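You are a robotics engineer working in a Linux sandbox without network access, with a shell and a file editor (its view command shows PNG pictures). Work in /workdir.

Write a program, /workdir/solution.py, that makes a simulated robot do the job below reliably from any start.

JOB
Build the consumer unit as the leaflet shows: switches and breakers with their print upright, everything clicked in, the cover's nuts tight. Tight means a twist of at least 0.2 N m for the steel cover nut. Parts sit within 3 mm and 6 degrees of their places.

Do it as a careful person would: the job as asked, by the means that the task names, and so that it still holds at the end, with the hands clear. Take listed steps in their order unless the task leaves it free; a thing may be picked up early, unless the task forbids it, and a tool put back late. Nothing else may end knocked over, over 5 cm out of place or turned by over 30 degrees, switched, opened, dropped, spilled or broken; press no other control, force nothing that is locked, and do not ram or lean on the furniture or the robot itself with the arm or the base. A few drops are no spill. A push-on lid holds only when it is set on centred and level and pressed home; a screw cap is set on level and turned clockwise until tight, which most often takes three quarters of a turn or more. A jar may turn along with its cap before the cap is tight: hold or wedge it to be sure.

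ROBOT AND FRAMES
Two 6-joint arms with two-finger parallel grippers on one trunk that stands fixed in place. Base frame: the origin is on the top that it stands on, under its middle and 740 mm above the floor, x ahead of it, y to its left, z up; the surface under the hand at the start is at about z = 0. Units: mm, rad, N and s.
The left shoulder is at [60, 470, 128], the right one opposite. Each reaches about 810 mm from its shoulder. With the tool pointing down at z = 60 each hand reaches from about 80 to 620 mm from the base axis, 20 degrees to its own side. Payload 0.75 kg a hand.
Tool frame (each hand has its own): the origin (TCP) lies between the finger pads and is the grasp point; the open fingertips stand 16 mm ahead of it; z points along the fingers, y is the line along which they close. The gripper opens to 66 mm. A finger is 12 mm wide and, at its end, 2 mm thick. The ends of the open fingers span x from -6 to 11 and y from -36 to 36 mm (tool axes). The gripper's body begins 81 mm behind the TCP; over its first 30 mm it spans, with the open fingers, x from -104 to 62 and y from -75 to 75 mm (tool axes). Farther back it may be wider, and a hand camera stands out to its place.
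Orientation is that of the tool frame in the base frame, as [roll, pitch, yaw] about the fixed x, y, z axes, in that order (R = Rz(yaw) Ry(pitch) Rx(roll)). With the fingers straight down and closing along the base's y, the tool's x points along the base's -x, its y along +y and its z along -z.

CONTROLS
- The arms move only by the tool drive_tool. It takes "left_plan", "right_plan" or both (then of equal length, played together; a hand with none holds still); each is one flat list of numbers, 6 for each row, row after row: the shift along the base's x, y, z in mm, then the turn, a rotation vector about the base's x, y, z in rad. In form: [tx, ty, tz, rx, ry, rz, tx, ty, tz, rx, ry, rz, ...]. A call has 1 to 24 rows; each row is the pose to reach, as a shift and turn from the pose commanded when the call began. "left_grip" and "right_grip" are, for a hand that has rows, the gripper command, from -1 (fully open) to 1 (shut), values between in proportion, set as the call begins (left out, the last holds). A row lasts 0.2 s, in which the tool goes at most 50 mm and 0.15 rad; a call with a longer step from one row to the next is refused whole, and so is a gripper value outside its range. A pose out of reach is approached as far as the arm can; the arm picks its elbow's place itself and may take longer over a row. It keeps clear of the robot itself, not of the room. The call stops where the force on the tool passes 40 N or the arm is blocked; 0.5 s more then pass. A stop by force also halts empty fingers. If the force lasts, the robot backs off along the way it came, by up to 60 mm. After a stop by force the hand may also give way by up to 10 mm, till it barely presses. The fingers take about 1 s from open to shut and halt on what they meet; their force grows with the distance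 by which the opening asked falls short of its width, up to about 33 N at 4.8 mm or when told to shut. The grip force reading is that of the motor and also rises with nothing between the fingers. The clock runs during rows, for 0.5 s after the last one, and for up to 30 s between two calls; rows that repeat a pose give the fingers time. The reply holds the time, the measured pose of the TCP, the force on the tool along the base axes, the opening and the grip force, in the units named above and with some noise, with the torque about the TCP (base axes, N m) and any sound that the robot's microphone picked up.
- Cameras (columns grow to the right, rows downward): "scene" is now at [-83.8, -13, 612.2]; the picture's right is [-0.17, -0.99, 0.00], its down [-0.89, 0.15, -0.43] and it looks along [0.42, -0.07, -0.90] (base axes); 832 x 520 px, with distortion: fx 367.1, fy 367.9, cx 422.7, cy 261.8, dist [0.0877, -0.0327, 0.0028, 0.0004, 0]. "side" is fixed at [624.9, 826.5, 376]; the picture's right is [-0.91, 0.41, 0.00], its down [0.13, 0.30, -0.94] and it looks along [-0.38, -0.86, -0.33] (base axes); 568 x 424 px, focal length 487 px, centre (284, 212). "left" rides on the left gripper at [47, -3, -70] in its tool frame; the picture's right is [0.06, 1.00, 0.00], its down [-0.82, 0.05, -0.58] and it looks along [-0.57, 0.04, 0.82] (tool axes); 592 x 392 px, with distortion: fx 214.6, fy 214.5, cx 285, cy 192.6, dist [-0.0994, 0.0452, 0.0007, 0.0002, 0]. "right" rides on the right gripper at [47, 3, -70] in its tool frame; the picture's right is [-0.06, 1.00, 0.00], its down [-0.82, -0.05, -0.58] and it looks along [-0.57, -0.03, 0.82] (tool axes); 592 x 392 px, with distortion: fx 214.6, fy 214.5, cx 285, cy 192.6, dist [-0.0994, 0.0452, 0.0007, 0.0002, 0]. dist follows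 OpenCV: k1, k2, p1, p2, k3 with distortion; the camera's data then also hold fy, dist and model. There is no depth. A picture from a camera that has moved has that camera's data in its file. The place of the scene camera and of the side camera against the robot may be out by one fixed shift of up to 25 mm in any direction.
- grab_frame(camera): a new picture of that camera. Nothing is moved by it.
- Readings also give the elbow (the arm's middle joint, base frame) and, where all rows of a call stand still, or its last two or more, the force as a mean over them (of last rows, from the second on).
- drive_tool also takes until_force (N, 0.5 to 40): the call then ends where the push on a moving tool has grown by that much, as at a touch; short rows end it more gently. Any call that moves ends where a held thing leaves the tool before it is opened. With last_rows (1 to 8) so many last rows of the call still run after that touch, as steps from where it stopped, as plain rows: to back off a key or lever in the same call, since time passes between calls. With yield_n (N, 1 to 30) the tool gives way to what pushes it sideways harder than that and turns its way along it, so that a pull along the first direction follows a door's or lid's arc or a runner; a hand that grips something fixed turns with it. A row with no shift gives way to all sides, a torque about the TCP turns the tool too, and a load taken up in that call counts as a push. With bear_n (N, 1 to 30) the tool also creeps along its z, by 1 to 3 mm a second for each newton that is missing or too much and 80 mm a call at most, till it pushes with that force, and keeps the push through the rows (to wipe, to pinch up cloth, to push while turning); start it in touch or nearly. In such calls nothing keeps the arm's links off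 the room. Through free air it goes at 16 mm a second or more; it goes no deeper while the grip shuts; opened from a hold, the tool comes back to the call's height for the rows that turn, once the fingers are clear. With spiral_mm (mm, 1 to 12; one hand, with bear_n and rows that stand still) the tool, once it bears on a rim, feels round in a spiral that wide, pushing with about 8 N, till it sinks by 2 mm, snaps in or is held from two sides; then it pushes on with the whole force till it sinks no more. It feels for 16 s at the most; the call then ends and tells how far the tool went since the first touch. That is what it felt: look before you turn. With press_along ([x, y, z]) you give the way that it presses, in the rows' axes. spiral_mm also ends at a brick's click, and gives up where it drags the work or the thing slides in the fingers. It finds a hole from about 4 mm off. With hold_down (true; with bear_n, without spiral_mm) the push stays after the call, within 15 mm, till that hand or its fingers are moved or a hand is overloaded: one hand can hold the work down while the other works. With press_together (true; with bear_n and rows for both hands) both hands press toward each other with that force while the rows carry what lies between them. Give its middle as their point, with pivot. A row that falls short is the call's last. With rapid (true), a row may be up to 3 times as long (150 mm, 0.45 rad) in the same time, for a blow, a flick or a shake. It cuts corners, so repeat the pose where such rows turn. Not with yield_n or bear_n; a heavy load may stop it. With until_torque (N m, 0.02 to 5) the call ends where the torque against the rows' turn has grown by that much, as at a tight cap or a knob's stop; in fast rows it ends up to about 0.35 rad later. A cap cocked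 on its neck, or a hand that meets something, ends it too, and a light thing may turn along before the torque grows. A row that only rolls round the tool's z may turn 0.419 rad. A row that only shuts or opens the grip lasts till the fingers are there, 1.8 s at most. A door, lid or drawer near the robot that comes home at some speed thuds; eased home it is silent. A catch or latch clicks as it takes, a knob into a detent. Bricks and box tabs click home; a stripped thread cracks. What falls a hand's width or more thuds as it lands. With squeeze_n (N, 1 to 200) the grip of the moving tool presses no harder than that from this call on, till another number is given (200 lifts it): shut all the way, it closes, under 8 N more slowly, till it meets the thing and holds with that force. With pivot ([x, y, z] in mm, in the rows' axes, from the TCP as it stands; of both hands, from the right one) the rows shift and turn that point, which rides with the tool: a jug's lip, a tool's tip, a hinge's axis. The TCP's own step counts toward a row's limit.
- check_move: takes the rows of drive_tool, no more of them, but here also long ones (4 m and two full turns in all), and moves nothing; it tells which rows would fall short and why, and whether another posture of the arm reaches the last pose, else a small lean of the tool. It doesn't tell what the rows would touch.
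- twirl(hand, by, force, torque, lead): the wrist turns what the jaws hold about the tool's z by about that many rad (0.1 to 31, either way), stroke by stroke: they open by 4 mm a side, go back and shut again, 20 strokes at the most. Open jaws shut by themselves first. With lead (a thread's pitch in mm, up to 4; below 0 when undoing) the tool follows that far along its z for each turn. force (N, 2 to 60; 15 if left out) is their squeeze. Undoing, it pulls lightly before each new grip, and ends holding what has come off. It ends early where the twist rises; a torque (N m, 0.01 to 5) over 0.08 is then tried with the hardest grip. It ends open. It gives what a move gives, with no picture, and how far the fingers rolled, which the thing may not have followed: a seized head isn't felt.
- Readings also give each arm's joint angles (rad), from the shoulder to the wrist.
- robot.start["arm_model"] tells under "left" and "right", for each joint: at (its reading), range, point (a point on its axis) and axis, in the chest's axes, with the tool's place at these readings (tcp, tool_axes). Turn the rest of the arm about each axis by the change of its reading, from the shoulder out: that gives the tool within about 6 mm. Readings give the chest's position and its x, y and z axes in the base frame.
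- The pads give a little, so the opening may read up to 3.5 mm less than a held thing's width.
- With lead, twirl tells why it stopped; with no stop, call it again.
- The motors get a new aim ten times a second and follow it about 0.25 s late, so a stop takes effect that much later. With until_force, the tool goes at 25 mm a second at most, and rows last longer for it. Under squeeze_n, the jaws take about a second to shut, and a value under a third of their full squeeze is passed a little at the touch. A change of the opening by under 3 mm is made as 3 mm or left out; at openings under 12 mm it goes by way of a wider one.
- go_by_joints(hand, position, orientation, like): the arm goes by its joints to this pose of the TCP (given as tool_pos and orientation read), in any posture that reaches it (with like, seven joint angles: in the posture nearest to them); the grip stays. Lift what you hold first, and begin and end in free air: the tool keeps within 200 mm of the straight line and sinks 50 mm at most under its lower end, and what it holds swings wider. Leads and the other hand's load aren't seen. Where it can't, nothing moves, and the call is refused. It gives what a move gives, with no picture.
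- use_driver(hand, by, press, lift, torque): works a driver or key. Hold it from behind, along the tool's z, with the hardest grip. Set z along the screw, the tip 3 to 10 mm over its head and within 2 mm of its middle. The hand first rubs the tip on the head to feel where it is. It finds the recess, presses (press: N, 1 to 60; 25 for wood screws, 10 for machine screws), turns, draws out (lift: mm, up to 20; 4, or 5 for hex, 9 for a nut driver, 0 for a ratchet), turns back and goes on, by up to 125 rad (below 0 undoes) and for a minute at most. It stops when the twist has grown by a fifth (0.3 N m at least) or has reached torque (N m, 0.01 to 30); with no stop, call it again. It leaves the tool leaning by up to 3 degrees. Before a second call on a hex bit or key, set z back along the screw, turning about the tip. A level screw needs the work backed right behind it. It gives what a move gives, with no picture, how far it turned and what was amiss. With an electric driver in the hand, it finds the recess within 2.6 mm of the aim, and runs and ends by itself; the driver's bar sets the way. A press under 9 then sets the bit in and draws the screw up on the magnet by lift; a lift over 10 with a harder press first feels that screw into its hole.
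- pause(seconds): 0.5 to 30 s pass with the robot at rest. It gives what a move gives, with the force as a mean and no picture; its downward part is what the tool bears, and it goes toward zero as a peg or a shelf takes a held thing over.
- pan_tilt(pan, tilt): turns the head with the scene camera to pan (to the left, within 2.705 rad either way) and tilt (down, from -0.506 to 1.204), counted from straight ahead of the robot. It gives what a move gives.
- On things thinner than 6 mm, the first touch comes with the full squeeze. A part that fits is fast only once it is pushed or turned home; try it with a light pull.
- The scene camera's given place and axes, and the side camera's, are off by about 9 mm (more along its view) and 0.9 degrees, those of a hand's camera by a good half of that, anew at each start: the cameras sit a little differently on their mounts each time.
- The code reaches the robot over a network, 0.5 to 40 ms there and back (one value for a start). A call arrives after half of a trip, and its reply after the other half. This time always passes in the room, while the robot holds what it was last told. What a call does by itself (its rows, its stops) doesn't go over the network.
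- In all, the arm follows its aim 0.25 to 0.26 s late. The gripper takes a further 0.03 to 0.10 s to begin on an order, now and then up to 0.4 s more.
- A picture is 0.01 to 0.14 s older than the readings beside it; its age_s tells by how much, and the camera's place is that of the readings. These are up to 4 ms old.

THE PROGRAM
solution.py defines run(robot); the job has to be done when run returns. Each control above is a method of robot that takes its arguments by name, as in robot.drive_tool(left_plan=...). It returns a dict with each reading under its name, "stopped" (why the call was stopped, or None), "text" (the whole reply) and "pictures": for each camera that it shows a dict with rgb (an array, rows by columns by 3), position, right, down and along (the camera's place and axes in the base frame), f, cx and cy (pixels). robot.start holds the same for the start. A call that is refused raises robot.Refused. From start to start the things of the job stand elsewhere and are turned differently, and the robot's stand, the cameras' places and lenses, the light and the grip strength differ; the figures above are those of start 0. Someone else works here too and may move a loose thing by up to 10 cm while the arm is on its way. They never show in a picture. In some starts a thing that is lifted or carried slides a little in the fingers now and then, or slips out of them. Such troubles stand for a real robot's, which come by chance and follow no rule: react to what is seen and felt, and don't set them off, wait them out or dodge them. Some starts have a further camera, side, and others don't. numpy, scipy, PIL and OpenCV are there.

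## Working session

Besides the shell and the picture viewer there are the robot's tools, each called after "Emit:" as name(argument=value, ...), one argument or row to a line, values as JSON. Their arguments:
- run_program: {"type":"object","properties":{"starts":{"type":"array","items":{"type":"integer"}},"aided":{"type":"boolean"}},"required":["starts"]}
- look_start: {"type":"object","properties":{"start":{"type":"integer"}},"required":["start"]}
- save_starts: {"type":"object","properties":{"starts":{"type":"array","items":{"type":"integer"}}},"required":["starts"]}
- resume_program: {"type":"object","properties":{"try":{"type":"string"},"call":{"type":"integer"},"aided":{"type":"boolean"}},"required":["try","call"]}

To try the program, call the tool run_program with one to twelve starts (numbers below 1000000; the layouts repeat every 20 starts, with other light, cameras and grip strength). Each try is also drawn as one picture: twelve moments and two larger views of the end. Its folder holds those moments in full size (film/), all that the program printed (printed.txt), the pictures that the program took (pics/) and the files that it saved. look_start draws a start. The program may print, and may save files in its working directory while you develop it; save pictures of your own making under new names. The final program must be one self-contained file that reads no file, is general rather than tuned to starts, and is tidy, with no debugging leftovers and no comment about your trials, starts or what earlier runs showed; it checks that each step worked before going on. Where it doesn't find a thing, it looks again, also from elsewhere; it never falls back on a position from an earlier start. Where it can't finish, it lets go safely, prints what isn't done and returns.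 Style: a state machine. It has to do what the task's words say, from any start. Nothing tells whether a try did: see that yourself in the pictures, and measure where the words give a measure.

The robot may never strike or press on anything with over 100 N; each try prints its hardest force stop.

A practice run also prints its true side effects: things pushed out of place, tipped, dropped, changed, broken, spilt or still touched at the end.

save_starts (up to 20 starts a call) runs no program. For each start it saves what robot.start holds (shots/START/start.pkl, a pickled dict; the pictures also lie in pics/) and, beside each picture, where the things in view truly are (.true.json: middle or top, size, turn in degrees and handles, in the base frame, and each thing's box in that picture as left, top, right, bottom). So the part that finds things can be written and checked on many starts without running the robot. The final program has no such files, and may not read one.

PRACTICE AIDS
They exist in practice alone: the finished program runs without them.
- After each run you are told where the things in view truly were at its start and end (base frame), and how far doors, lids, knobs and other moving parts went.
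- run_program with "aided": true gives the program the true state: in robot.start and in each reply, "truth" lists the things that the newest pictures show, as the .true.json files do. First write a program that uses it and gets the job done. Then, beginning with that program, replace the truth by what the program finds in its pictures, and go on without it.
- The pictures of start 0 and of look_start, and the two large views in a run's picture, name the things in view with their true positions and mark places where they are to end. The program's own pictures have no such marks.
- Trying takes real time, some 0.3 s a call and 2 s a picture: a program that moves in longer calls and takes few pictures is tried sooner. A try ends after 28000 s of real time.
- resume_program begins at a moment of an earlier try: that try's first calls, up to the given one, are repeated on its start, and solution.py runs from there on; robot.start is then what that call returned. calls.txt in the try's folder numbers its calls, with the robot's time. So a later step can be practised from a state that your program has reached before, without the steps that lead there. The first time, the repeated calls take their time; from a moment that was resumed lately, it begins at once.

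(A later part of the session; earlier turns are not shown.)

```bash
cd /workdir; cat src/f_view.py src/g_room.py
```

```text
# ---------------------------------------------------------------- looking

TABLE = np.array([(85, -540), (670, 540)])


def on_table(points):
    return ((points[..., :2] > TABLE[0]) & (points[..., :2] < TABLE[1])).all(-1)


class Camera(Frame):
    def __init__(self, belief, name, local, doubt, parent=None):
        super().__init__(belief, local, doubt, parent)
        self.name, self.gains = name, np.ones(3)

    def balance(self, colours):
        """Sets the gains so that the bright, nearly grey ones among these colours come out grey."""
        for width in (0.22, 0.1):
            red, blue, bright = tints(colours)
            grey = colours[(np.hypot(red, blue) < width) & (bright > 110) & (bright < 235)]
            if len(grey) > 20:
                change = np.median(grey[:, 1:2] / grey, axis=0)
                self.gains, colours = self.gains * change, colours * change


class Scene:
    """The things that are known, and the ground under them."""

    def __init__(self):
        self.belief, self.things, self.bench = Belief(), [], None

    @property
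    def base(self):
        return next((thing for thing in self.things if thing.kind is BASE), None)

    def ground(self, points):
        points = np.asarray(points, float)[..., :2]
        if not self.bench:
            return np.zeros(points.shape[:-1])
        local = (points - self.bench.pose[:2, 3]) @ self.bench.pose[:2, :2]
        return MAT_TOP * ((local > BENCH.shape.low[:2]) & (local < BENCH.shape.high[:2])).all(-1)

    def laid(self, kind, R, middle, shift, turn):
        """Where a part comes to rest over a point, and the doubt about that, which is more on the mat's edge."""
        T = kind.resting(R, middle, 0)
        if kind in (BENCH, BASE):
            return shifted(T, UP * MAT_TOP * (kind is BASE)), spread((shift, shift, 0.3), (0.1, 0.1, turn))
        hull = apply(T, kind.shape.hull)
        feet = hull[hull[:, 2] < MAT_TOP - 1]
        under = self.ground(feet + 4 * unit(feet - feet.mean(0)))
        if np.ptp(under) == 0:
            return shifted(T, UP * under[0]), spread((shift, shift, 0.4), (0.4, 0.4, turn))
        tilt = min(12, 450 / np.ptp(feet[:, :2], axis=0).min())
        return shifted(T, UP * (under.mean() + self.ground(middle)) / 2), spread((shift, shift, 4), (tilt, tilt, turn))

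    def loose(self):
        return [thing for thing in self.things if not thing.parent and thing.kind not in (BENCH, BASE)]

    def missing(self, kind):
        """How many parts of a kind the leaflet has that are not known."""
        wanted = 1 if kind in (BENCH, BASE) else sum(step[0] is kind for step in STEPS)
        return wanted - sum(thing.kind is kind for thing in self.things)


class Sighting:
    """A kind of part, fitted to a picture from a guess at its pose, and how well it suits the picture."""

    def __init__(self, view, kind, guess, doubt, others, or_twin=False, tries=1):
        eye, picture, fits = view.camera.pose, view.picture, []
        into = lever(np.zeros(3), eye[:3, :3].T)
        for seed in range(tries):
            fits.append(Fit(picture, kind.shape, inverse(eye) @ guess, into @ doubt @ into.T + spread(0.2, 0.1), others, seed))
            if fits[-1].match > 0.88 or not fits[-1].searched:
                break
        fit = max(fits, key=lambda fit: fit.match)
        if or_twin and kind in TWINS:
            kind = max(TWINS[kind], key=lambda twin: Surface(picture, twin.shape, fit.pose, others, 66.1).evidence)
        self.kind, self.fit, self.pose = kind, fit, eye @ fit.pose
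        self.surface = Surface(picture, kind.shape, fit.pose, others)
        self.good = fit.match > 0.65 and self.surface.match > 0.6 and fit.support > 10
        self.merit = self.surface.evidence + 8 * (fit.hits - 0.6) @ (fit.outline.length * fit.outline.weight)


class Guesses:
    """A kind's stances over spots on the ground, scored by how much of the free picture they explain."""

    def __init__(self, view, kind, spots, pitch, free, rare):
        shape, picture = kind.shape, view.picture
        self.picture, self.kind, self.into = picture, kind, inverse(view.camera.pose)
        turned = (self.into[:3, :3] @ kind.stances).transpose(1, 0, 2)
        paint, edges = shape.face_paint[:80], np.flatnonzero(shape.sharp & ~shape.drawn)
        self.area = np.float32(shape.face_area * np.bincount(shape.face_paint)[paint] / np.bincount(paint)[paint])
        materials, layer = np.unique(paint, return_inverse=True)
        self.worth = np.array([picture.evidence(material) for material in materials])
        self.layer = np.int32(layer * len(free))
        self.face, self.normal = (np.float32(turned @ v[:80].T) for v in (shape.face - shape.middle, shape.face_normal))
        edges = edges[np.argsort(shape.edge_lot[edges])[:110]]
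        self.edge, self.run, self.left, self.right = (np.float32(turned @ v[edges].T) for v in (
            shape.edge - shape.middle, unit(shape.run), shape.left, shape.right))

        spots = np.column_stack([spots, view.scene.ground(spots)])
        around = spots + np.vstack([np.eye(3)[:2], -np.eye(3)[:2], [0, 0, 0]])[:, None] * shape.radius / 3
        around = apply(self.into, around + UP * kind.heights.mean())
        at = picture.index(*picture.pixel(*around.T))
        likely = ((self.worth[np.bincount(layer).argmax(), at] > 0.3) & free[at]).sum(1) >= 3
        distance = np.median(norm(around[:, likely], axis=2)) if likely.any() else 1000
        self.edges = picture.edges(int(np.clip(0.8 * pitch * picture.f / distance, 2, 12)))
        stances = np.flatnonzero(rare | ~kind.rare)
        self.stance = np.tile(stances, likely.sum())
        self.middle = np.repeat(spots[likely], len(stances), 0) + kind.heights[self.stance, None] * UP
        self.score = np.zeros(len(self.stance))
        for count, least in ((16, 0.1), (48, 0.3)):
            self.keep(self.by_colour(np.arange(len(self.score)), free, count)[1] > least)
        self.rescore(np.arange(len(self.score)), free)

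    def keep(self, which):
        self.stance, self.middle, self.score = self.stance[which], self.middle[which], self.score[which]

    def batches(self, rows):
        """The guesses, some at a time: their stances, their middles and the directions from these to the camera."""
        for i in range(0, len(rows), 500):
            middle = np.float32(apply(self.into, self.middle[rows[i:i + 500]]))
            yield slice(i, i + 500), self.stance[rows[i:i + 500]], middle.T[..., None], -unit(middle).T[..., None]

    def by_colour(self, rows, free, count=80):
        """The evidence of the faces, and that for each square mm of them."""
        score, whole = np.zeros((2, len(rows)))
        for part, stance, middle, sight in self.batches(rows):
            area = np.maximum((self.normal[:, stance, :count] * sight).sum(0), 0) * self.area[:count]
            at = self.picture.index(*self.picture.pixel(*(middle + self.face[:, stance, :count])))
            score[part] = (area * free.take(at) * self.worth.take(self.layer[:count] + at)).sum(1)
            whole[part] = area.sum(1)
        return score, score / (whole + 1)

    def by_edges(self, rows, free):
        """The share of the edges that show."""
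        share = np.zeros(len(rows))
        for part, stance, middle, sight in self.batches(rows):
            left, right = ((normal[:, stance] * sight).sum(0) > 0 for normal in (self.left, self.right))
            points, run = middle + self.edge[:, stance], self.run[:, stance]
            u, v = run[:2] - points[:2] * (run[2] / np.maximum(points[2], 1))
            at, length = self.picture.index(*self.picture.pixel(*points)), np.sqrt(u * u + v * v + 1e-6)
            weight = ((left != right) + np.float32(0.3) * (left & right)) * length
            hits = (self.edges[0].take(at) * (v * v - u * u) - self.edges[1].take(at) * 2 * u * v) / length ** 2
            share[part] = (np.where(free.take(at), np.maximum(hits, 0), 0.25) * weight).sum(1) / (weight.sum(1) + 1e-6)
        return share

    def rescore(self, rows, free):
        colour, density = self.by_colour(rows, free)
        self.score[rows] = 0
        rows, colour = rows[density > 0.3], colour[density > 0.3]
        self.score[rows] = colour * np.maximum(self.by_edges(rows, free) - 0.15, 0) ** 1.5
        self.keep(self.score > 0)

    def take(self, place, reach):
        """Takes the guesses near a place out, and yields the best of those that differ."""
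        near = norm(self.middle[:, :2] - place[:2], axis=1) < reach
        rows, chosen = np.flatnonzero(near), []
        for row in rows[np.argsort(-self.score[rows])][:150]:
            R, middle = self.kind.stances[self.stance[row]], self.middle[row]
            if all(norm(middle - at) > 0.7 * reach or self.kind.turn_between(R, other) > 0.45 for other, at in chosen):
                chosen.append((R, middle))
                yield self.score[row] * 0.93 ** len(chosen), self.kind, R, middle
        self.keep(~near)


class View:
    """One picture, and what it tells about the scene. robot lists the shapes of the arms with their poses."""

    def __init__(self, scene, camera, shot, robot):
        self.scene, self.camera, self.shot = scene, camera, shot
        self.picture = Picture(shot, camera.gains)
        self.robot = [(shape, inverse(camera.pose) @ T) for shape, T in robot]

    def placed(self, without=None):
        into = inverse(self.camera.pose)
        return self.robot + [(thing.kind.shape, into @ thing.pose) for thing in self.scene.things
                             if thing is not without and thing.kind is not BENCH]

    def slopes(self, frame, point):
        return (frame.slopes(point) if frame else 0) - self.camera.slopes(point)

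    def doubt(self, frame, point):
        slopes = self.slopes(frame, point)
        return slopes @ self.scene.belief.covariance @ slopes.T

    def sight(self, thing, or_twin=False):
        return Sighting(self, thing.kind, thing.pose, self.doubt(thing, thing.pose[:3, 3]), self.placed(thing), or_twin, 3)

    def take(self, thing, fit):
        """Lets a fit of a thing correct the belief."""
        eye, distance = self.camera.pose, norm(fit.pose[:3, 3])
        floor = spread(0.1 + 0.0006 * distance, 0.1 + 5 / fit.shape.radius)
        floor[:3, :3] += np.outer(fit.pose[:3, 3], fit.pose[:3, 3]) * (0.002 + 0.1 / fit.shape.radius) ** 2
        softer = np.linalg.inv(np.eye(6) + fit.information @ floor)
        pull = fit.pull + fit.information @ difference(fit.pose, inverse(eye) @ thing.pose)
        slopes = lever(np.zeros(3), eye[:3, :3].T) @ self.slopes(thing, thing.pose[:3, 3])
        self.scene.belief.update(slopes, softer @ fit.information, softer @ pull)

    def track(self, thing, least=0.72):
        """Corrects the belief by a thing where it is expected, and tells whether it showed there."""
        sighting = self.sight(thing)
        if seen := sighting.good and sighting.fit.match > least:
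            self.take(thing, sighting.fit)
        return seen

    def on_ground(self, pixels):
        """Where the rays through pixels meet the table; far off for those that don't."""
        rays, eye = self.picture.rays(pixels) @ self.camera.pose[:3, :3].T, self.camera.pose[:3, 3]
        return eye[:2] + rays[..., :2] * eye[2] / np.maximum(-rays[..., 2:], 1e-3)

    def over_table(self):
        """Every third pixel of those that show the table or what lies on it."""
        pixels = np.mgrid[:self.picture.width:3, :self.picture.height:3].reshape(2, -1).T
        return pixels[on_table(self.on_ground(pixels)) & self.picture.usable(pixels)]

    def find_bench(self):
        picture, pixels = self.picture, self.over_table()
        blue = picture.suits([MATERIAL['mat']])[MATERIAL['mat']].reshape(picture.valid.shape) > 0.5
        pixels = pixels[cv2.erode(blue.astype(np.uint8), np.ones((5, 5))).take(picture.index(*pixels.T)) > 0]
        if len(pixels) < 200:
            return None
        middle, size, angle = cv2.minAreaRect(np.float32(self.on_ground(pixels)))
        R = rot_z((radians(angle) + pi / 2 * (size[0] < size[1])) % pi - pi)
        guess = pose(R, np.array([*middle, MAT_TOP]) - R[:, 1] * BENCH.shape.middle[1])
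        sighting = Sighting(self, BENCH, guess, spread((15, 15, 1), (0.1, 0.1, 2)) + self.doubt(None, guess[:3, 3]), [])
        return sighting if sighting.fit.match > 0.55 else None

    def free(self, without):
        """The pixels that neither the robot nor a known thing covers."""
        placed = self.placed(without) + [(BENCH.shape, inverse(self.camera.pose) @ self.scene.bench.pose)]
        solids = [apply(T, corners) for shape, T in placed for corners, material in shape.solids
                  if material not in ('mat', 'wood')]
        return (self.picture.valid & ~self.picture.covered(solids, 1)).ravel()

    def find(self, kinds, centre, radius, without=None, rare=False, patience=4):
        """Yields the best sighting at each place near a point where something unexplained looks like these kinds."""
        scene, size = self.scene, kinds[0].shape.radius
        pitch, reach = max(4.0, size / 11), 8 + 0.3 * size
        spots = np.mgrid[-radius:radius:pitch, -radius:radius:pitch].reshape(2, -1).T
        spots = spots[(norm(spots, axis=1) <= radius) & on_table(spots + centre[:2])] + centre[:2]
        free = self.free(without)
        lists = [Guesses(self, kind, spots, pitch, free, rare) for kind in kinds]
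        while patience and any(len(guesses.score) for guesses in lists):
            first = max(lists, key=lambda guesses: guesses.score.max(initial=0))
            place = first.middle[first.score.argmax()]
            tries = sorted((guess for guesses in lists for guess in guesses.take(place, reach)), key=lambda t: -t[0])
            sightings, others = [], self.placed(without)
            for score, kind, R, middle in tries[:8]:
                if score > 0.3 * tries[0][0]:
                    guess, doubt = scene.laid(kind, R, middle, pitch, 8)
                    doubt += self.doubt(scene.bench, guess[:3, 3])
                    sightings.append(Sighting(self, kind, guess, doubt, others, or_twin=True))
            best = max(sightings, key=lambda sighting: sighting.merit)
            if not best.good:
                patience -= 1
                continue
            yield best
            free = self.free(without)
            for guesses in lists:
                guesses.rescore(np.flatnonzero(norm(guesses.middle - place, axis=1) < 170), free)

    def adopt(self, sighting, thing=None):
        """Makes a sighting a new loose thing, or the new state of a known one."""
        scene, kind = self.scene, sighting.kind
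        up = sighting.pose[:3, :3] @ max(kind.stances[:, 2], key=lambda up: up @ sighting.pose[2, :3])
        local, doubt = scene.laid(kind, rot_between(up, UP) @ sighting.pose[:3, :3],
                                  apply(sighting.pose, kind.shape.middle), 50, 20)
        askew = max(0.0, math.acos(min(up[2], 1)) - radians(3))
        doubt += spread((0, 0, askew * kind.shape.radius), math.degrees(askew))
        if thing is None:
            thing = Thing(scene.belief, kind, local, doubt)
            scene.things.append(thing)
        thing.kind = kind
        thing.put(local, doubt)
        self.take(thing, sighting.fit)
        return thing

    def find_again(self, thing, radius):
        """Looks afresh at what lies near a thing's place, and tells whether it is there."""
        kinds = (GROMMET, NUT) if thing.kind.round else (thing.kind,)
        sightings = [self.sight(thing, True), *itertools.islice(self.find(kinds, thing.middle, radius, thing, True, 2), 1)]
        best = max(sightings, key=lambda sighting: (sighting.good, sighting.merit))
        return best.good and bool(self.adopt(best, thing))

    def take_stock(self, centre, radius, rare):
        """Adopts the missing parts that show near a point."""
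        for family in FAMILIES:
            if sum(map(self.scene.missing, family)) > 0:
                for sighting in self.find(family, centre, radius, rare=rare):
                    self.adopt(sighting)
                    if sum(map(self.scene.missing, family)) <= 0:
                        break


# ---------------------------------------------------------------- keeping clear

# The camera's post and the arms' pedestals; the leaflet with its stand, in the leaflet's own frame.
FIXTURES = blocks_of([box((-120, 50), (-50, 50), (0, 130), 'robot'), box((-130, 25), (-25, 25), (0, 700), 'robot'),
                      *(box((60 - r, 60 + r), (s * 470 - r, s * 470 + r), (0, top), 'robot')
                        for s in SIDES for r, top in ((105, 15), (75, 180)))])
LEAFLET = blocks_of([box((-210, 210), (0, 300), (-60, 0), 'white')])
LEAFLET_ON_BENCH = pose(rot_x(radians(60)), (0, 122, 3))
AMPLE = 30.0


def beads_at(side, q, beads):
    """The forearm's beads and the given ones of the tool, in the base frame, for each row of joint angles."""
    posture = Posture(side, q)
    forearm = posture.elbow[:, None] + np.linspace(0, 1, 7)[:, None] * (posture.wrist - posture.elbow)[:, None]
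    points = np.hstack([beads[:, :3] @ posture.tool[:, :3, :3].transpose(0, 2, 1) + posture.tool[:, None, :3, 3], forearm])
    return points, np.append(beads[:, 3], np.full(7, 45))


def carried(kind, held_at):
    """The beads of a part that a hand holds at a pose in its tool frame."""
    return np.pad(apply(held_at, kind.beads), ((0, 0), (0, 1)))


class Room:
    """The ground, and obstacles that each have a pose and blocks; round ones are turned about their z."""

    def __init__(self, ground, obstacles):
        self.ground, self.obstacles = ground, obstacles

    @classmethod
    def of(cls, scene, without):
        return cls(scene.ground, [(np.eye(4), FIXTURES, False), (scene.bench.pose @ LEAFLET_ON_BENCH, LEAFLET, False)]
                   + [(thing.pose, thing.kind.blocks, thing.kind.round) for thing in scene.things
                      if thing is not without and thing.kind is not BENCH])

    def with_arm(self, posture, opening):
        return Room(self.ground, self.obstacles + [
            (posture.tool, hand_blocks(opening), False),
            (pose(posture.forearm, posture.elbow), blocks_of(FOREARM_SHAPE.solids), False)])

    def clearance(self, points, radii):
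        """How far each row of beads is from everything, up to AMPLE."""
        flat, reach = points.reshape(-1, 3), np.tile(radii, len(points)) + AMPLE
        gaps = flat[:, 2] - self.ground(flat)
        for T, blocks, round_ in self.obstacles:
            low, high = blocks[:, 0].min(0), blocks[:, 1].max(0)
            top = T[2, 3] + np.maximum(T[2, :3] * low, T[2, :3] * high).sum()
            which = np.flatnonzero(flat[:, 2] - reach < top)
            local = (flat[which] - T[:3, 3]) @ T[:3, :3]
            near = np.maximum(low - local, local - high).max(1) < reach[which]
            which, local = which[near], local[near]
            if round_:
                local = np.column_stack([norm(local[:, :2], axis=1), np.zeros(len(local)), local[:, 2]])
            beyond = np.maximum(blocks[:, 0] - local[:, None], local[:, None] - blocks[:, 1])
            distance = norm(np.maximum(beyond, 0), axis=2) + np.minimum(beyond.max(2), 0)
            gaps[which] = np.minimum(gaps[which], distance.min(1))
        return np.minimum((gaps.reshape(len(points), -1) - radii).min(1), AMPLE)


def levers(side, path):
    """About how far the hand goes for each rad of each joint."""
    return np.array([norm(Posture(side, path).tool[:, :3, 3] - SHOULDERS[side], axis=1).max(), 450, 450, 250, 250, 250])


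def sampled(side, corners, pitch):
    """Joint angles along straight lines between corners, about that many mm of the hand's way apart."""
    path, scale = [corners[:1]], levers(side, corners)
    for a, b in itertools.pairwise(corners):
        path.append(np.linspace(a, b, 2 + int(norm((b - a) * scale) / pitch))[1:])
    return np.vstack(path)


def route(room, side, start, goal, beads):
    """The corners of a way by the joints that keeps clear: straight if it can, else raised and drawn in."""
    draw, raised = np.random.default_rng(2), np.array([0, -1, 0, 0, 0, 0])
    detours = [[]] + [vias for lift in (0.07, 0.15, 0.27, 0.42) for a, b in [(start + raised * lift, goal + raised * lift)]
                      for vias in ([a], [b], [a, b])]
    for _ in range(90):
        lift, fold = draw.uniform(0.05, 0.4, 2), draw.uniform(0, 0.8)
        middle = start + (goal - start) * draw.random(6) + raised * (lift.mean() + fold) + (0, 0, 1.3 * fold, 0, 0, 0)
        detours.append([start + raised * lift[0], np.clip(middle, LOWEST, HIGHEST), goal + raised * lift[1]])
    best, shortfall = None, 12
    for vias in detours:
        corners = np.array([start, *vias, goal])
        path = sampled(side, corners, 14)
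        gaps, steps = room.clearance(*beads_at(side, path, beads)), 2.5 * np.arange(len(path))
        needed = np.minimum(AMPLE - 6, np.minimum(gaps[0] + steps, gaps[-1] + steps[::-1]) - 3)
        if leeway(path).min() > min(0, leeway(start), leeway(goal)) - 0.03 and gaps.min() > min(6, gaps[0], gaps[-1]) - 1 \
                and (needed - gaps).max() < shortfall:
            best, shortfall = corners, (needed - gaps).max()
            if shortfall <= 0:
                break
    return best


class Exit:
    """The straight way of a hand from where it holds a part to where it is clear, with or without the part."""

    def __init__(self, room, side, kind, at, tool, opening, laden):
        line = np.repeat(tool[None], 18, 0)
        line[:, :3, 3] += np.arange(18)[:, None] * 8 * (UP if laden else -tool[:3, 2])
        path = joints_for(side, line)
        path = path[np.logical_and.accumulate((leeway(path) > 0) & (np.abs(path - path[0]).max(1) < 1.2))]
        self.path, self.tightest = None, -np.inf
        if len(path) > 1:
            hand = beads_at(side, path, hand_beads(round(opening)))
            gaps = room.clearance(*hand)
            load = beads_at(side, path, carried(kind, inverse(tool) @ at)) if laden else hand
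            rest = (room if laden else Room(room.ground, [(at, kind.blocks, kind.round)])).clearance(*load)
            end = (np.minimum(np.minimum(gaps, rest), 20) + 0.1 * np.minimum(load[0][..., 2].min(1), 90)).argmax()
            if min(gaps[end], rest[end]) > 9:
                self.path, self.tightest = path[:end + 1], gaps[:end + 1].min()


class Station:
    """A hand with a grip on a part at a pose: how it gets there and away, and what that costs."""

    def __init__(self, room, side, kind, at, grip, least, lifts=True):
        self.at, self.tool, self.cost = at, at @ grip.tool, np.inf
        for gap in (14, 8):
            self.opening = min(OPEN, grip.width + gap)
            self.empty = self.laden = Exit(room, side, kind, at, self.tool, self.opening, False)
            if self.empty.tightest > least + 0.4 * (gap - 8):
                break
        if lifts and self.empty.tightest > least:
            self.laden = Exit(room, side, kind, at, self.tool, grip.width, True)
        tightest = min(self.empty.tightest, self.laden.tightest)
        if tightest > least:
            self.cost = 0.3 * (gap == 8) + 1.2 * max(0.0, 1 - (tightest - least) / 5)
```

```bash
cd /workdir; cat src/h_plan.py src/i_arm.py
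```

```text
# ---------------------------------------------------------------- planning the grips

# Corners of the hand that come nearest to the ground, and where the hands meet to pass a part over.
HAND_CORNERS = np.vstack([corners for corners, _ in HAND_BODY])
MEETING_POINTS = np.array([(290, 0, 170), (230, 0, 200), (330, 0, 230)])
Move = collections.namedtuple('Move', 'action arm grip station taker', defaults=[None])


def strain(side, tools, ground):
    """What poses of the tool cost the arm, with no regard to things in the way; infinite if it can't take them."""
    cost = np.full(tools.shape[:-2], np.inf)
    lowest = (tools[..., 2, :3] @ HAND_CORNERS.T).min(-1) + tools[..., 2, 3]
    likely = (tools[..., 2, 2] < 0.1) & (lowest > ground + 8)
    q = joints_for(side, tools[likely])
    tilt, room = np.arccos(np.clip(-tools[likely][:, 2, 2], -1, 1)), leeway(q)
    cost[likely] = np.where(room > 0, 1 + 0.5 * tilt ** 2 + 5 * np.maximum(0, 1.1 - q[:, 2]) ** 2
                            + 8 * np.maximum(0, 0.25 - room) ** 2, np.inf)
    return cost


def reach_in(kind, tool):
    """How far the fingertips of a grip reach past the part's nearest edge between them."""
    points = apply(inverse(tool), kind.beads)
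    return TIP[2] - points[np.abs(points[:, 0] - TIP[0]) < 16, 2].min()


def free_spots(scene, room, kind):
    """Flat and roomy spots, to the left, in the middle and to the right, where a part can be set down."""
    spots = np.mgrid[130:420:15, -360:361:15].reshape(2, -1).T
    around = turns(np.arange(12) * pi / 6, 2)[:, :2, 0] * (0.85 * kind.shape.radius + 6)
    spots = spots[np.ptp(scene.ground(spots[:, None] + around), axis=1) == 0]
    beads = np.pad(spots, ((0, 0), (0, 1)), constant_values=20)[:, None] + 0.0
    gaps = Room(lambda points: -np.inf, room.obstacles).clearance(beads, np.array([kind.shape.radius + 25]))
    spots, gaps = spots[gaps > -15], gaps[gaps > -15]
    return [spots[(norm(spots - aim, axis=1) - 2.5 * gaps).argmin()]
            for aim in ((210, 0), (250, 190), (250, -190)) if len(spots)]


class Planner:
    """Finds the cheapest chain of picks, set-downs and hand-overs that brings a part to its seat.

    Its graph joins holds (an arm with a grip) to the poses at which they can take or leave the part,
    and these to places, which gather the poses that look the same. Edges are checked for collisions
    only once they lie on the cheapest path.
    """

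    def __init__(self, scene, arms, thing, seat):
        self.arms, self.kind, self.room = arms, thing.kind, Room.of(scene, thing)
        kind, holder = thing.kind, next((arm for arm in arms if arm.held is thing), None)
        self.grips = list(kind.grips) + ([holder.actual_grip()] if holder else [])
        places = [scene.base.pose @ seat, self.levelled(thing)]
        places += [kind.resting(R, spot, scene.ground(spot)) for spot in free_spots(scene, self.room, kind)
                   for R in kind.stances[~kind.rare]]
        self.poses = (np.array(places)[:, None] @ kind.same).reshape(-1, 4, 4)
        self.place = np.repeat(np.arange(len(places)), len(kind.same))
        self.holds = list(itertools.product(arms, self.grips))

        cost = self.strains(self.poses, scene.ground(self.poses[:, :3, 3]))
        cost[:, self.place == 0] += np.array([grip.seating for _, grip in self.holds])[:, None]
        usable = np.array([not holder or grip is not self.grips[-1] or arm is holder for arm, grip in self.holds])
        cost[~usable] = np.inf
        if holder:
            self.start = arms.index(holder) * len(self.grips) + len(self.grips) - 1
            cost[:, self.place == 1] = np.inf
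        else:
            self.start = len(self.holds) + len(self.poses) + 1
        hold, at = np.nonzero(np.isfinite(cost))
        weight = cost[hold, at]
        for i in np.flatnonzero((self.place[at] == 1) | (hold == self.start)):
            arm, grip = self.holds[hold[i]]
            weight[i] += 0.1 * norm(joints_for(arm.side, self.poses[at[i]] @ grip.tool) - arm.q)
        edges = [(hold, len(self.holds) + at, weight), (len(self.holds) + np.arange(len(self.poses)),
                 len(self.holds) + len(self.poses) + self.place, np.full(len(self.poses), 0.01))]
        if kind in BARS:
            edges.append(self.hand_overs(usable))
        rows, columns, weights = map(np.concatenate, zip(*edges))
        self.graph = csr_matrix((weights, (rows, columns)), shape=(len(self.holds) + len(self.poses) + len(places),) * 2)
        self.checked = {}

    @staticmethod
    def levelled(thing):
        """A thing's pose; a round one is turned about its axis till its y is level."""
        T = thing.pose
        return T @ pose(rot_z(math.atan2(T[2, 1], T[2, 0]))) if thing.kind.round else T

    def strains(self, poses, ground):
        tools = poses @ np.array([grip.tool for grip in self.grips])[:, None]
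        return np.vstack([strain(arm.side, tools, ground) for arm in self.arms])

    def hand_overs(self, usable):
        """The edges between holds of the two arms that can meet in the air, each at an own part of the bar."""
        self.meetings = np.array([pose(R, MEETING_POINTS[i % 3]) @ same for i, R in enumerate(
            Rotation.random(450, np.random.default_rng(3)).as_matrix()) for same in self.kind.same[:1]])
        self.meeting_cost = self.strains(self.meetings, 70)
        self.meeting_cost[~usable] = np.inf
        left, right = np.split(self.meeting_cost, 2)
        along = np.array([apply(grip.tool, TIP)[0] for grip in self.grips])
        cost = np.where(np.abs(along[:, None] - along) > 20, (left[:, None] + right).min(2), np.inf)
        a, b = np.nonzero(np.isfinite(cost))
        return a, b + len(self.grips), cost[a, b] + 0.5

    def check(self, a, b):
        """The stations that an edge stands for, and what they add to its cost."""
        arm, grip = self.holds[a]
        if b >= len(self.holds):
            at = b - len(self.holds)
            station = Station(self.room, arm.side, self.kind, self.poses[at], grip, 1.0 if self.place[at] else -1.0)
            return {a: station}, station.cost
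        for i in np.argsort(self.meeting_cost[a] + self.meeting_cost[b])[:3]:
            stations = {}
            for own, other in ((a, b), (b, a)):
                (arm, grip), (partner, its_grip) = self.holds[own], self.holds[other]
                posture = Posture(partner.side, joints_for(partner.side, self.meetings[i] @ its_grip.tool))
                stations[own] = Station(self.room.with_arm(posture, its_grip.width), arm.side, self.kind,
                                        self.meetings[i], grip, 4.0, lifts=False)
            if np.isfinite(cost := stations[a].cost + stations[b].cost):
                return stations, cost
        return None, np.inf

    def chain(self):
        """The nodes of the cheapest path that is free of collisions, or None."""
        goal = len(self.holds) + len(self.poses)
        for _ in range(400):
            cost, before = dijkstra(self.graph, directed=False, indices=goal, return_predecessors=True)
            if cost[self.start] > 100:
                return None
            nodes = [self.start]
            while nodes[-1] != goal:
                nodes.append(before[nodes[-1]])
            self.cost = cost[self.start]
            fresh = [edge for edge in map(tuple, map(sorted, itertools.pairwise(nodes)))
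                     if edge[0] < len(self.holds) and edge not in self.checked]
            if not fresh:
                return nodes
            for edge in fresh:
                self.checked[edge], extra = self.check(*edge)
                self.graph[edge] += min(extra, 1000)
                if np.isinf(extra):
                    break
            else:
                if len(self.checked) > 40:
                    return nodes
        return None

    def next_move(self):
        nodes = self.chain()
        if nodes is None:
            return None
        if self.start >= len(self.holds):
            hold, action = nodes[2], 'pick'
            return Move(action, *self.holds[hold], self.checked[hold, nodes[1]][hold])
        stations = self.checked[tuple(sorted(nodes[:2]))]
        if nodes[1] < len(self.holds):
            return Move('hand_over', *self.holds[self.start], stations[self.start],
                        Move('pick', *self.holds[nodes[1]], stations[nodes[1]]))
        action = 'set_down' if self.place[nodes[1] - len(self.holds)] else 'seat'
        return Move(action, *self.holds[self.start], stations[self.start])


# ---------------------------------------------------------------- driving the arms

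STIFFNESS = np.array([43, 265, 227, 78, 37, 10.4])
RUB, RUB_PER_LOAD = np.array([4.5, 3.5, 2.5, 5, 3.7, 6.7]) / 1000, np.array([0, 1.5, 2.2, 0, 0, 0]) / 1000
AIM_NOISE = 0.0025
WOBBLE = spread(1.2, 0.35)
SUBSETS = np.array(list(itertools.product((0, 1), repeat=6)))


class Setback(Exception):
    """Something did not go as it should."""


class Lag:
    """How far an arm's joints trail their aims, by their load and by friction; learnt as they move."""

    def __init__(self):
        self.gains = np.tile([0.0, 1.0, 1.0], (6, 1))
        self.doubt = np.tile(np.diag([0.002, 0.2, 0.3]) ** 2, (6, 1, 1))

    @staticmethod
    def terms(loads, way):
        return np.column_stack([np.ones(6), -0.75 * loads / STIFFNESS, (RUB + RUB_PER_LOAD * np.abs(loads)) * way])

    def at(self, loads, way):
        return (self.terms(loads, way) * self.gains).sum(1)

    def learn(self, loads, way, lag):
        terms, surprise = self.terms(loads, way), np.clip(lag - self.at(loads, way), -0.01, 0.01)
        for j in np.flatnonzero(np.abs(way) > 0.9):
            self.doubt[j] += np.diag([0.0003, 0.005, 0.02]) ** 2
            across = self.doubt[j] @ terms[j]
            gain = across / (terms[j] @ across + AIM_NOISE ** 2)
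            self.gains[j] += gain * surprise[j]
            self.doubt[j] -= np.outer(gain, across)


class Arm:
    """An arm with its gripper and camera. Its joint angles q are those that give the tool's true pose."""

    def __init__(self, rig, side):
        belief, start = rig.scene.belief, rig.robot.start
        self.rig, self.side, self.lag = rig, side, Lag()
        self.held = self.grip = self.commanded = None
        self.linkage = Linkage(belief, side)
        self.wobble = Frame(belief, np.eye(4), WOBBLE, self.linkage)
        self.tool = Frame(belief, np.eye(4), spread(1.2, 0.35), self.wobble)
        self.read(start)
        mount = inverse(self.reading) @ camera_pose(start['pictures'][side])
        into = lever(np.zeros(3), mount[:3, :3])
        self.camera = Camera(belief, side, mount, into @ spread((5, 5, 9), 0.5) @ into.T, self.tool)
        self.home = joints_for(side, pose(pointing(0), SHOULDERS[side] * (5, 1, 1.8)))

    @property
    def q(self):
        return joints_for(self.side, self.tool.pose)

    def read(self, reply):
        self.opening, self.force = reply[f'{self.side}_gripper_width'], np.array(reply[f'{self.side}_force'])
        self.reading = pose(Rotation.from_euler('xyz', reply[f'{self.side}_orientation']).as_matrix(),
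                            reply[f'{self.side}_tool_pos'])
        q = joints_for(self.side, self.reading)
        moved = norm(q - self.linkage.q)
        self.linkage.read(q)
        if moved > 0.005:
            kept = math.exp(-moved / 2)
            self.wobble.local = blend(np.eye(4), self.wobble.local, kept)
            self.wobble.belief.fade(self.wobble, kept, WOBBLE * (1 - kept ** 2) + spread(0.15, 0.05))

    def beads(self):
        hand = hand_beads(round(self.opening))
        return np.vstack([hand, carried(self.held.kind, self.held.local)]) if self.held else hand

    def shapes(self):
        posture = self.linkage.posture
        return [(HAND_SHAPE, self.tool.pose), (fingers(self.opening), self.tool.pose),
                (FOREARM_SHAPE, pose(posture.forearm, posture.elbow))]

    def actual_grip(self):
        """The grip as the part truly sits in the fingers; it won't do for seating if the part has slid far."""
        tool = inverse(self.held.local)
        slid = norm(apply(tool, TIP) - apply(self.grip.tool, TIP)) > 9 or tool[2, 2] > -0.62
        return Grip(tool, self.grip.width, np.inf if slid else self.grip.seating)

    def send(self, poses, **options):
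        """Commands the tool's readings through poses, a row each, and tells why it stopped short if it did."""
        rows, last = [], self.commanded
        for T in poses:
            step = difference(T, last)
            count = math.ceil(max(norm(step[:3]) / 49, norm(step[3:]) / 0.145, 0.5))
            rows, last = rows + [nudged(last, step * (i + 1) / count) for i in range(count)], T
        while rows:
            plan = [difference(T, self.commanded) for T in rows[:24]]
            plan = list(itertools.takewhile(lambda row: norm(row[3:]) < 2.3, plan))
            reply = self.rig.call('drive_tool', **{f'{self.side}_plan': np.ravel(plan).tolist()}, **options)
            if reply['stopped']:
                self.commanded = self.reading
                return reply['stopped']
            self.commanded, rows = rows[len(plan) - 1], rows[len(plan):]
        return None

    def drive(self, readings, ways, free=True):
        """Drives the joints through readings, aiming past them by their lag."""
        aims = [q + self.lag.at(Posture(self.side, q).loads(), way) for q, way in zip(readings, ways)]
        if stopped := self.send(Posture(self.side, aims + aims[-1:]).tool):
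            raise Setback(f'the {self.side} arm stopped: {stopped}')
        if free:
            self.lag.learn(self.linkage.loads, ways[-1], aims[-1] - self.linkage.q)

    def readings_for(self, tools):
        q = joints_for(self.side, tools @ inverse(self.wobble.local @ self.tool.local))
        return q - [self.linkage.offsets(Posture(self.side, row).loads()) for row in q]

    def jump(self, q):
        """Goes straight to joint readings, which also settles what the arm was last told."""
        T, sign = Posture(self.side, q).tool, -np.sign(SHOULDERS[self.side][1])
        self.rig.call('go_by_joints', hand=self.side, position=T[:3, 3].tolist(),
                      orientation=Rotation.from_matrix(T[:3, :3]).as_euler('xyz').tolist(),
                      like=np.insert(q * (sign, 1, 1, sign, 1, sign), 2, 0).tolist())
        self.commanded = T

    def follow(self, path, pace, free=True):
        """Follows joint angles at a pace in mm a row, given for each of them, easing in and out."""
        lengths = norm(np.diff(path, axis=0) * levers(self.side, path), axis=1)
        steps = np.array([difference(B, A) for A, B in itertools.pairwise(Posture(self.side, path).tool)])
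        time = np.append(0, np.cumsum(1e-6 + np.max([lengths / np.broadcast_to(pace, len(path))[1:],
                                                     norm(steps[:, :3], axis=1) / 43, norm(steps[:, 3:], axis=1) / 0.13], 0)))
        shares = np.cumsum([0.5] + [1] * max(0, math.ceil(time[-1] - 1.12)) + [0.5, 0.12])
        rows = np.column_stack([np.interp(shares / shares[-1] * time[-1], time, q) for q in path.T])
        readings = self.readings_for(Posture(self.side, rows).tool)
        steps = np.diff([self.linkage.q, *readings], axis=0)
        steps[-1] += steps[-2]
        self.drive(readings, np.clip(steps / 0.002, -1, 1), free)

    def glide(self, goals, pace=12, free=True):
        """Moves the tool along straight lines to one pose after another."""
        line = [self.tool.pose]
        for goal in goals:
            line += [blend(line[-1], goal, share) for share in np.linspace(0, 1, 9)[1:]]
        path = joints_for(self.side, np.array(line))
        if leeway(path).min() < -0.15:
            raise Setback(f'the {self.side} arm can not go there')
        self.follow(path, pace, free)

    def align(self, frame, goal, tolerance, tries=6):
        """Nudges a frame that rides on the tool to a pose, by the fewest joints that will do."""
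        weights = lever(np.zeros(3), goal[:3, :3].T) / tolerance[:, None]
        for _ in range(tries):
            error = weights @ difference(goal, frame.pose)
            if np.abs(error).max() < 1:
                break
            slopes = weights @ self.linkage.posture.jacobian(frame.pose[:3, 3]) * SUBSETS[1:, None]
            steps = np.linalg.solve(slopes.transpose(0, 2, 1) @ slopes + 100 * np.eye(6), (error @ slopes)[..., None])
            left = ((error - (slopes @ steps)[..., 0]) ** 2).sum(1) + (slopes ** 2).sum((1, 2)) * AIM_NOISE ** 2 / 2
            step = steps[left.argmin(), :, 0]
            self.drive([self.linkage.q + step], [np.sign(step)])
        return np.abs(weights @ difference(goal, frame.pose)).max()

    def lower(self, frame, goal):
        """Lowers a frame that rides on the tool to a pose till it rests on something, and tells how far short it is."""
        above = difference(frame.pose, goal)[2]
        for height in np.linspace(above, 0, math.ceil(above / 7) + 1)[1:]:
            self.glide([shifted(goal, height * UP) @ inverse(frame.local)], 4, False)
            if (above := difference(frame.pose, goal)[2]) > height + 3.5:
                break
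        return above

    def bear(self, readings, point, force):
        """Aims the joints, at the readings where they stand, so that they push with a force at a point."""
        torques = force @ self.linkage.posture.jacobian(point)[:3] / 1000
        aims = readings + torques / STIFFNESS + self.lag.at(self.linkage.loads, 0.5 * np.tanh(torques / 0.3))
        return self.send([blend(self.commanded, Posture(self.side, aims).tool, share) for share in (0.5, 1, 1)])

    def jaws(self, opening):
        self.send([self.commanded], **{f'{self.side}_grip': 1 - 2 * min(opening, OPEN) / OPEN})


class Rig:
    """The robot's controls, with what they tell kept up to date."""

    def __init__(self, robot, scene):
        self.robot, self.scene, self.heard = robot, scene, []
        self.arms = [Arm(self, side) for side in SHOULDERS]
        self.head = Camera(scene.belief, 'scene', np.eye(4), spread(16, 1))

    def call(self, control, **arguments):
        try:
            reply = getattr(self.robot, control)(**arguments)
        except self.robot.Refused as refusal:
            raise Setback(f'{control} was refused: {refusal}')
        for arm in self.arms:
            arm.read(reply)
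        self.heard += [line for line in reply['text'].splitlines() if line.startswith('heard:')]
        return reply

    def other(self, arm):
        return self.arms[arm is self.arms[0]]

    def room(self, arm, without=None):
        """What an arm has to keep clear of."""
        other = self.other(arm)
        return Room.of(self.scene, without or arm.held).with_arm(Posture(other.side, other.q), other.opening)

    def travel(self, arm, goal):
        """Takes an arm to joint angles by a way that keeps clear, after the other arm has made room."""
        other = self.other(arm)
        if not other.held and goal is not arm.home and norm(other.q - other.home) > 0.2:
            self.travel(other, other.home)
        room, beads = self.room(arm), arm.beads()
        corners = route(room, arm.side, arm.q, goal, beads)
        if corners is None:
            raise Setback(f'the {arm.side} arm finds no clear way')
        path = sampled(arm.side, corners, 14)
        arm.follow(path, np.clip(2 * room.clearance(*beads_at(arm.side, path, beads)) - 5, 12, 55))

    def aim_at(self, point, distance, arms):
        """Points the handiest of these arms at a point, from a distance, and returns it."""
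        tools = np.array([pose(R, point - R @ (-0.2 * distance, 0, distance)) for R in (
            pointing(facing, lean) for facing in np.arange(12) * pi / 6 for lean in (0, 0.3, 0.6, 0.9))])
        options = []
        for arm in arms:
            q = joints_for(arm.side, tools)
            costs = strain(arm.side, tools, 0) + 0.15 * norm(q - arm.q, axis=1)
            options += [(cost, arm, goal) for cost, goal in zip(costs, q) if np.isfinite(cost)]
        for _, arm, goal in sorted(options, key=lambda option: option[0]):
            if Room.of(self.scene, arm.held).clearance(*beads_at(arm.side, goal[None], arm.beads()))[0] > 22:
                self.travel(arm, goal)
                if arm.opening < OPEN - 3 and not arm.held:
                    arm.jaws(OPEN)
                return arm
        if distance > 300:
            raise Setback('no hand can look there')
        return self.aim_at(point, distance + 40, arms)

    def shoot(self, camera):
        return self.robot.grab_frame(camera=camera.name)['pictures'][camera.name]

    def overview(self, pan, tilt):
        """A view from the head, turned that way."""
        self.call('pan_tilt', pan=pan, tilt=tilt)
        shot, robot = self.shoot(self.head), [shape for arm in self.arms for shape in arm.shapes()]
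        self.head.put(camera_pose(shot), spread(16, 1))
        view = View(self.scene, self.head, shot, robot)
        self.head.balance(view.picture.colours(view.over_table()))
        return View(self.scene, self.head, shot, robot)

    def look(self, arm, calibrate=False):
        """A view from a hand; to calibrate is to find its fingers and its colour cast in it first."""
        shot, robot = self.shoot(arm.camera), self.other(arm).shapes()
        view = View(self.scene, arm.camera, shot, robot)
        if calibrate:
            fit = find_fingers(view.picture, arm.opening, inverse(arm.camera.local))
            if fit.match > 0.6:
                view.take(arm.tool, fit)
            arm.camera.balance(view.picture.colours(view.over_table()))
            view = View(self.scene, arm.camera, shot, robot)
        into = inverse(arm.camera.local)
        view.picture.blank_out(view.picture.covered([apply(into, c) for c, _ in finger_solids(arm.opening)], 3))
        return view
```

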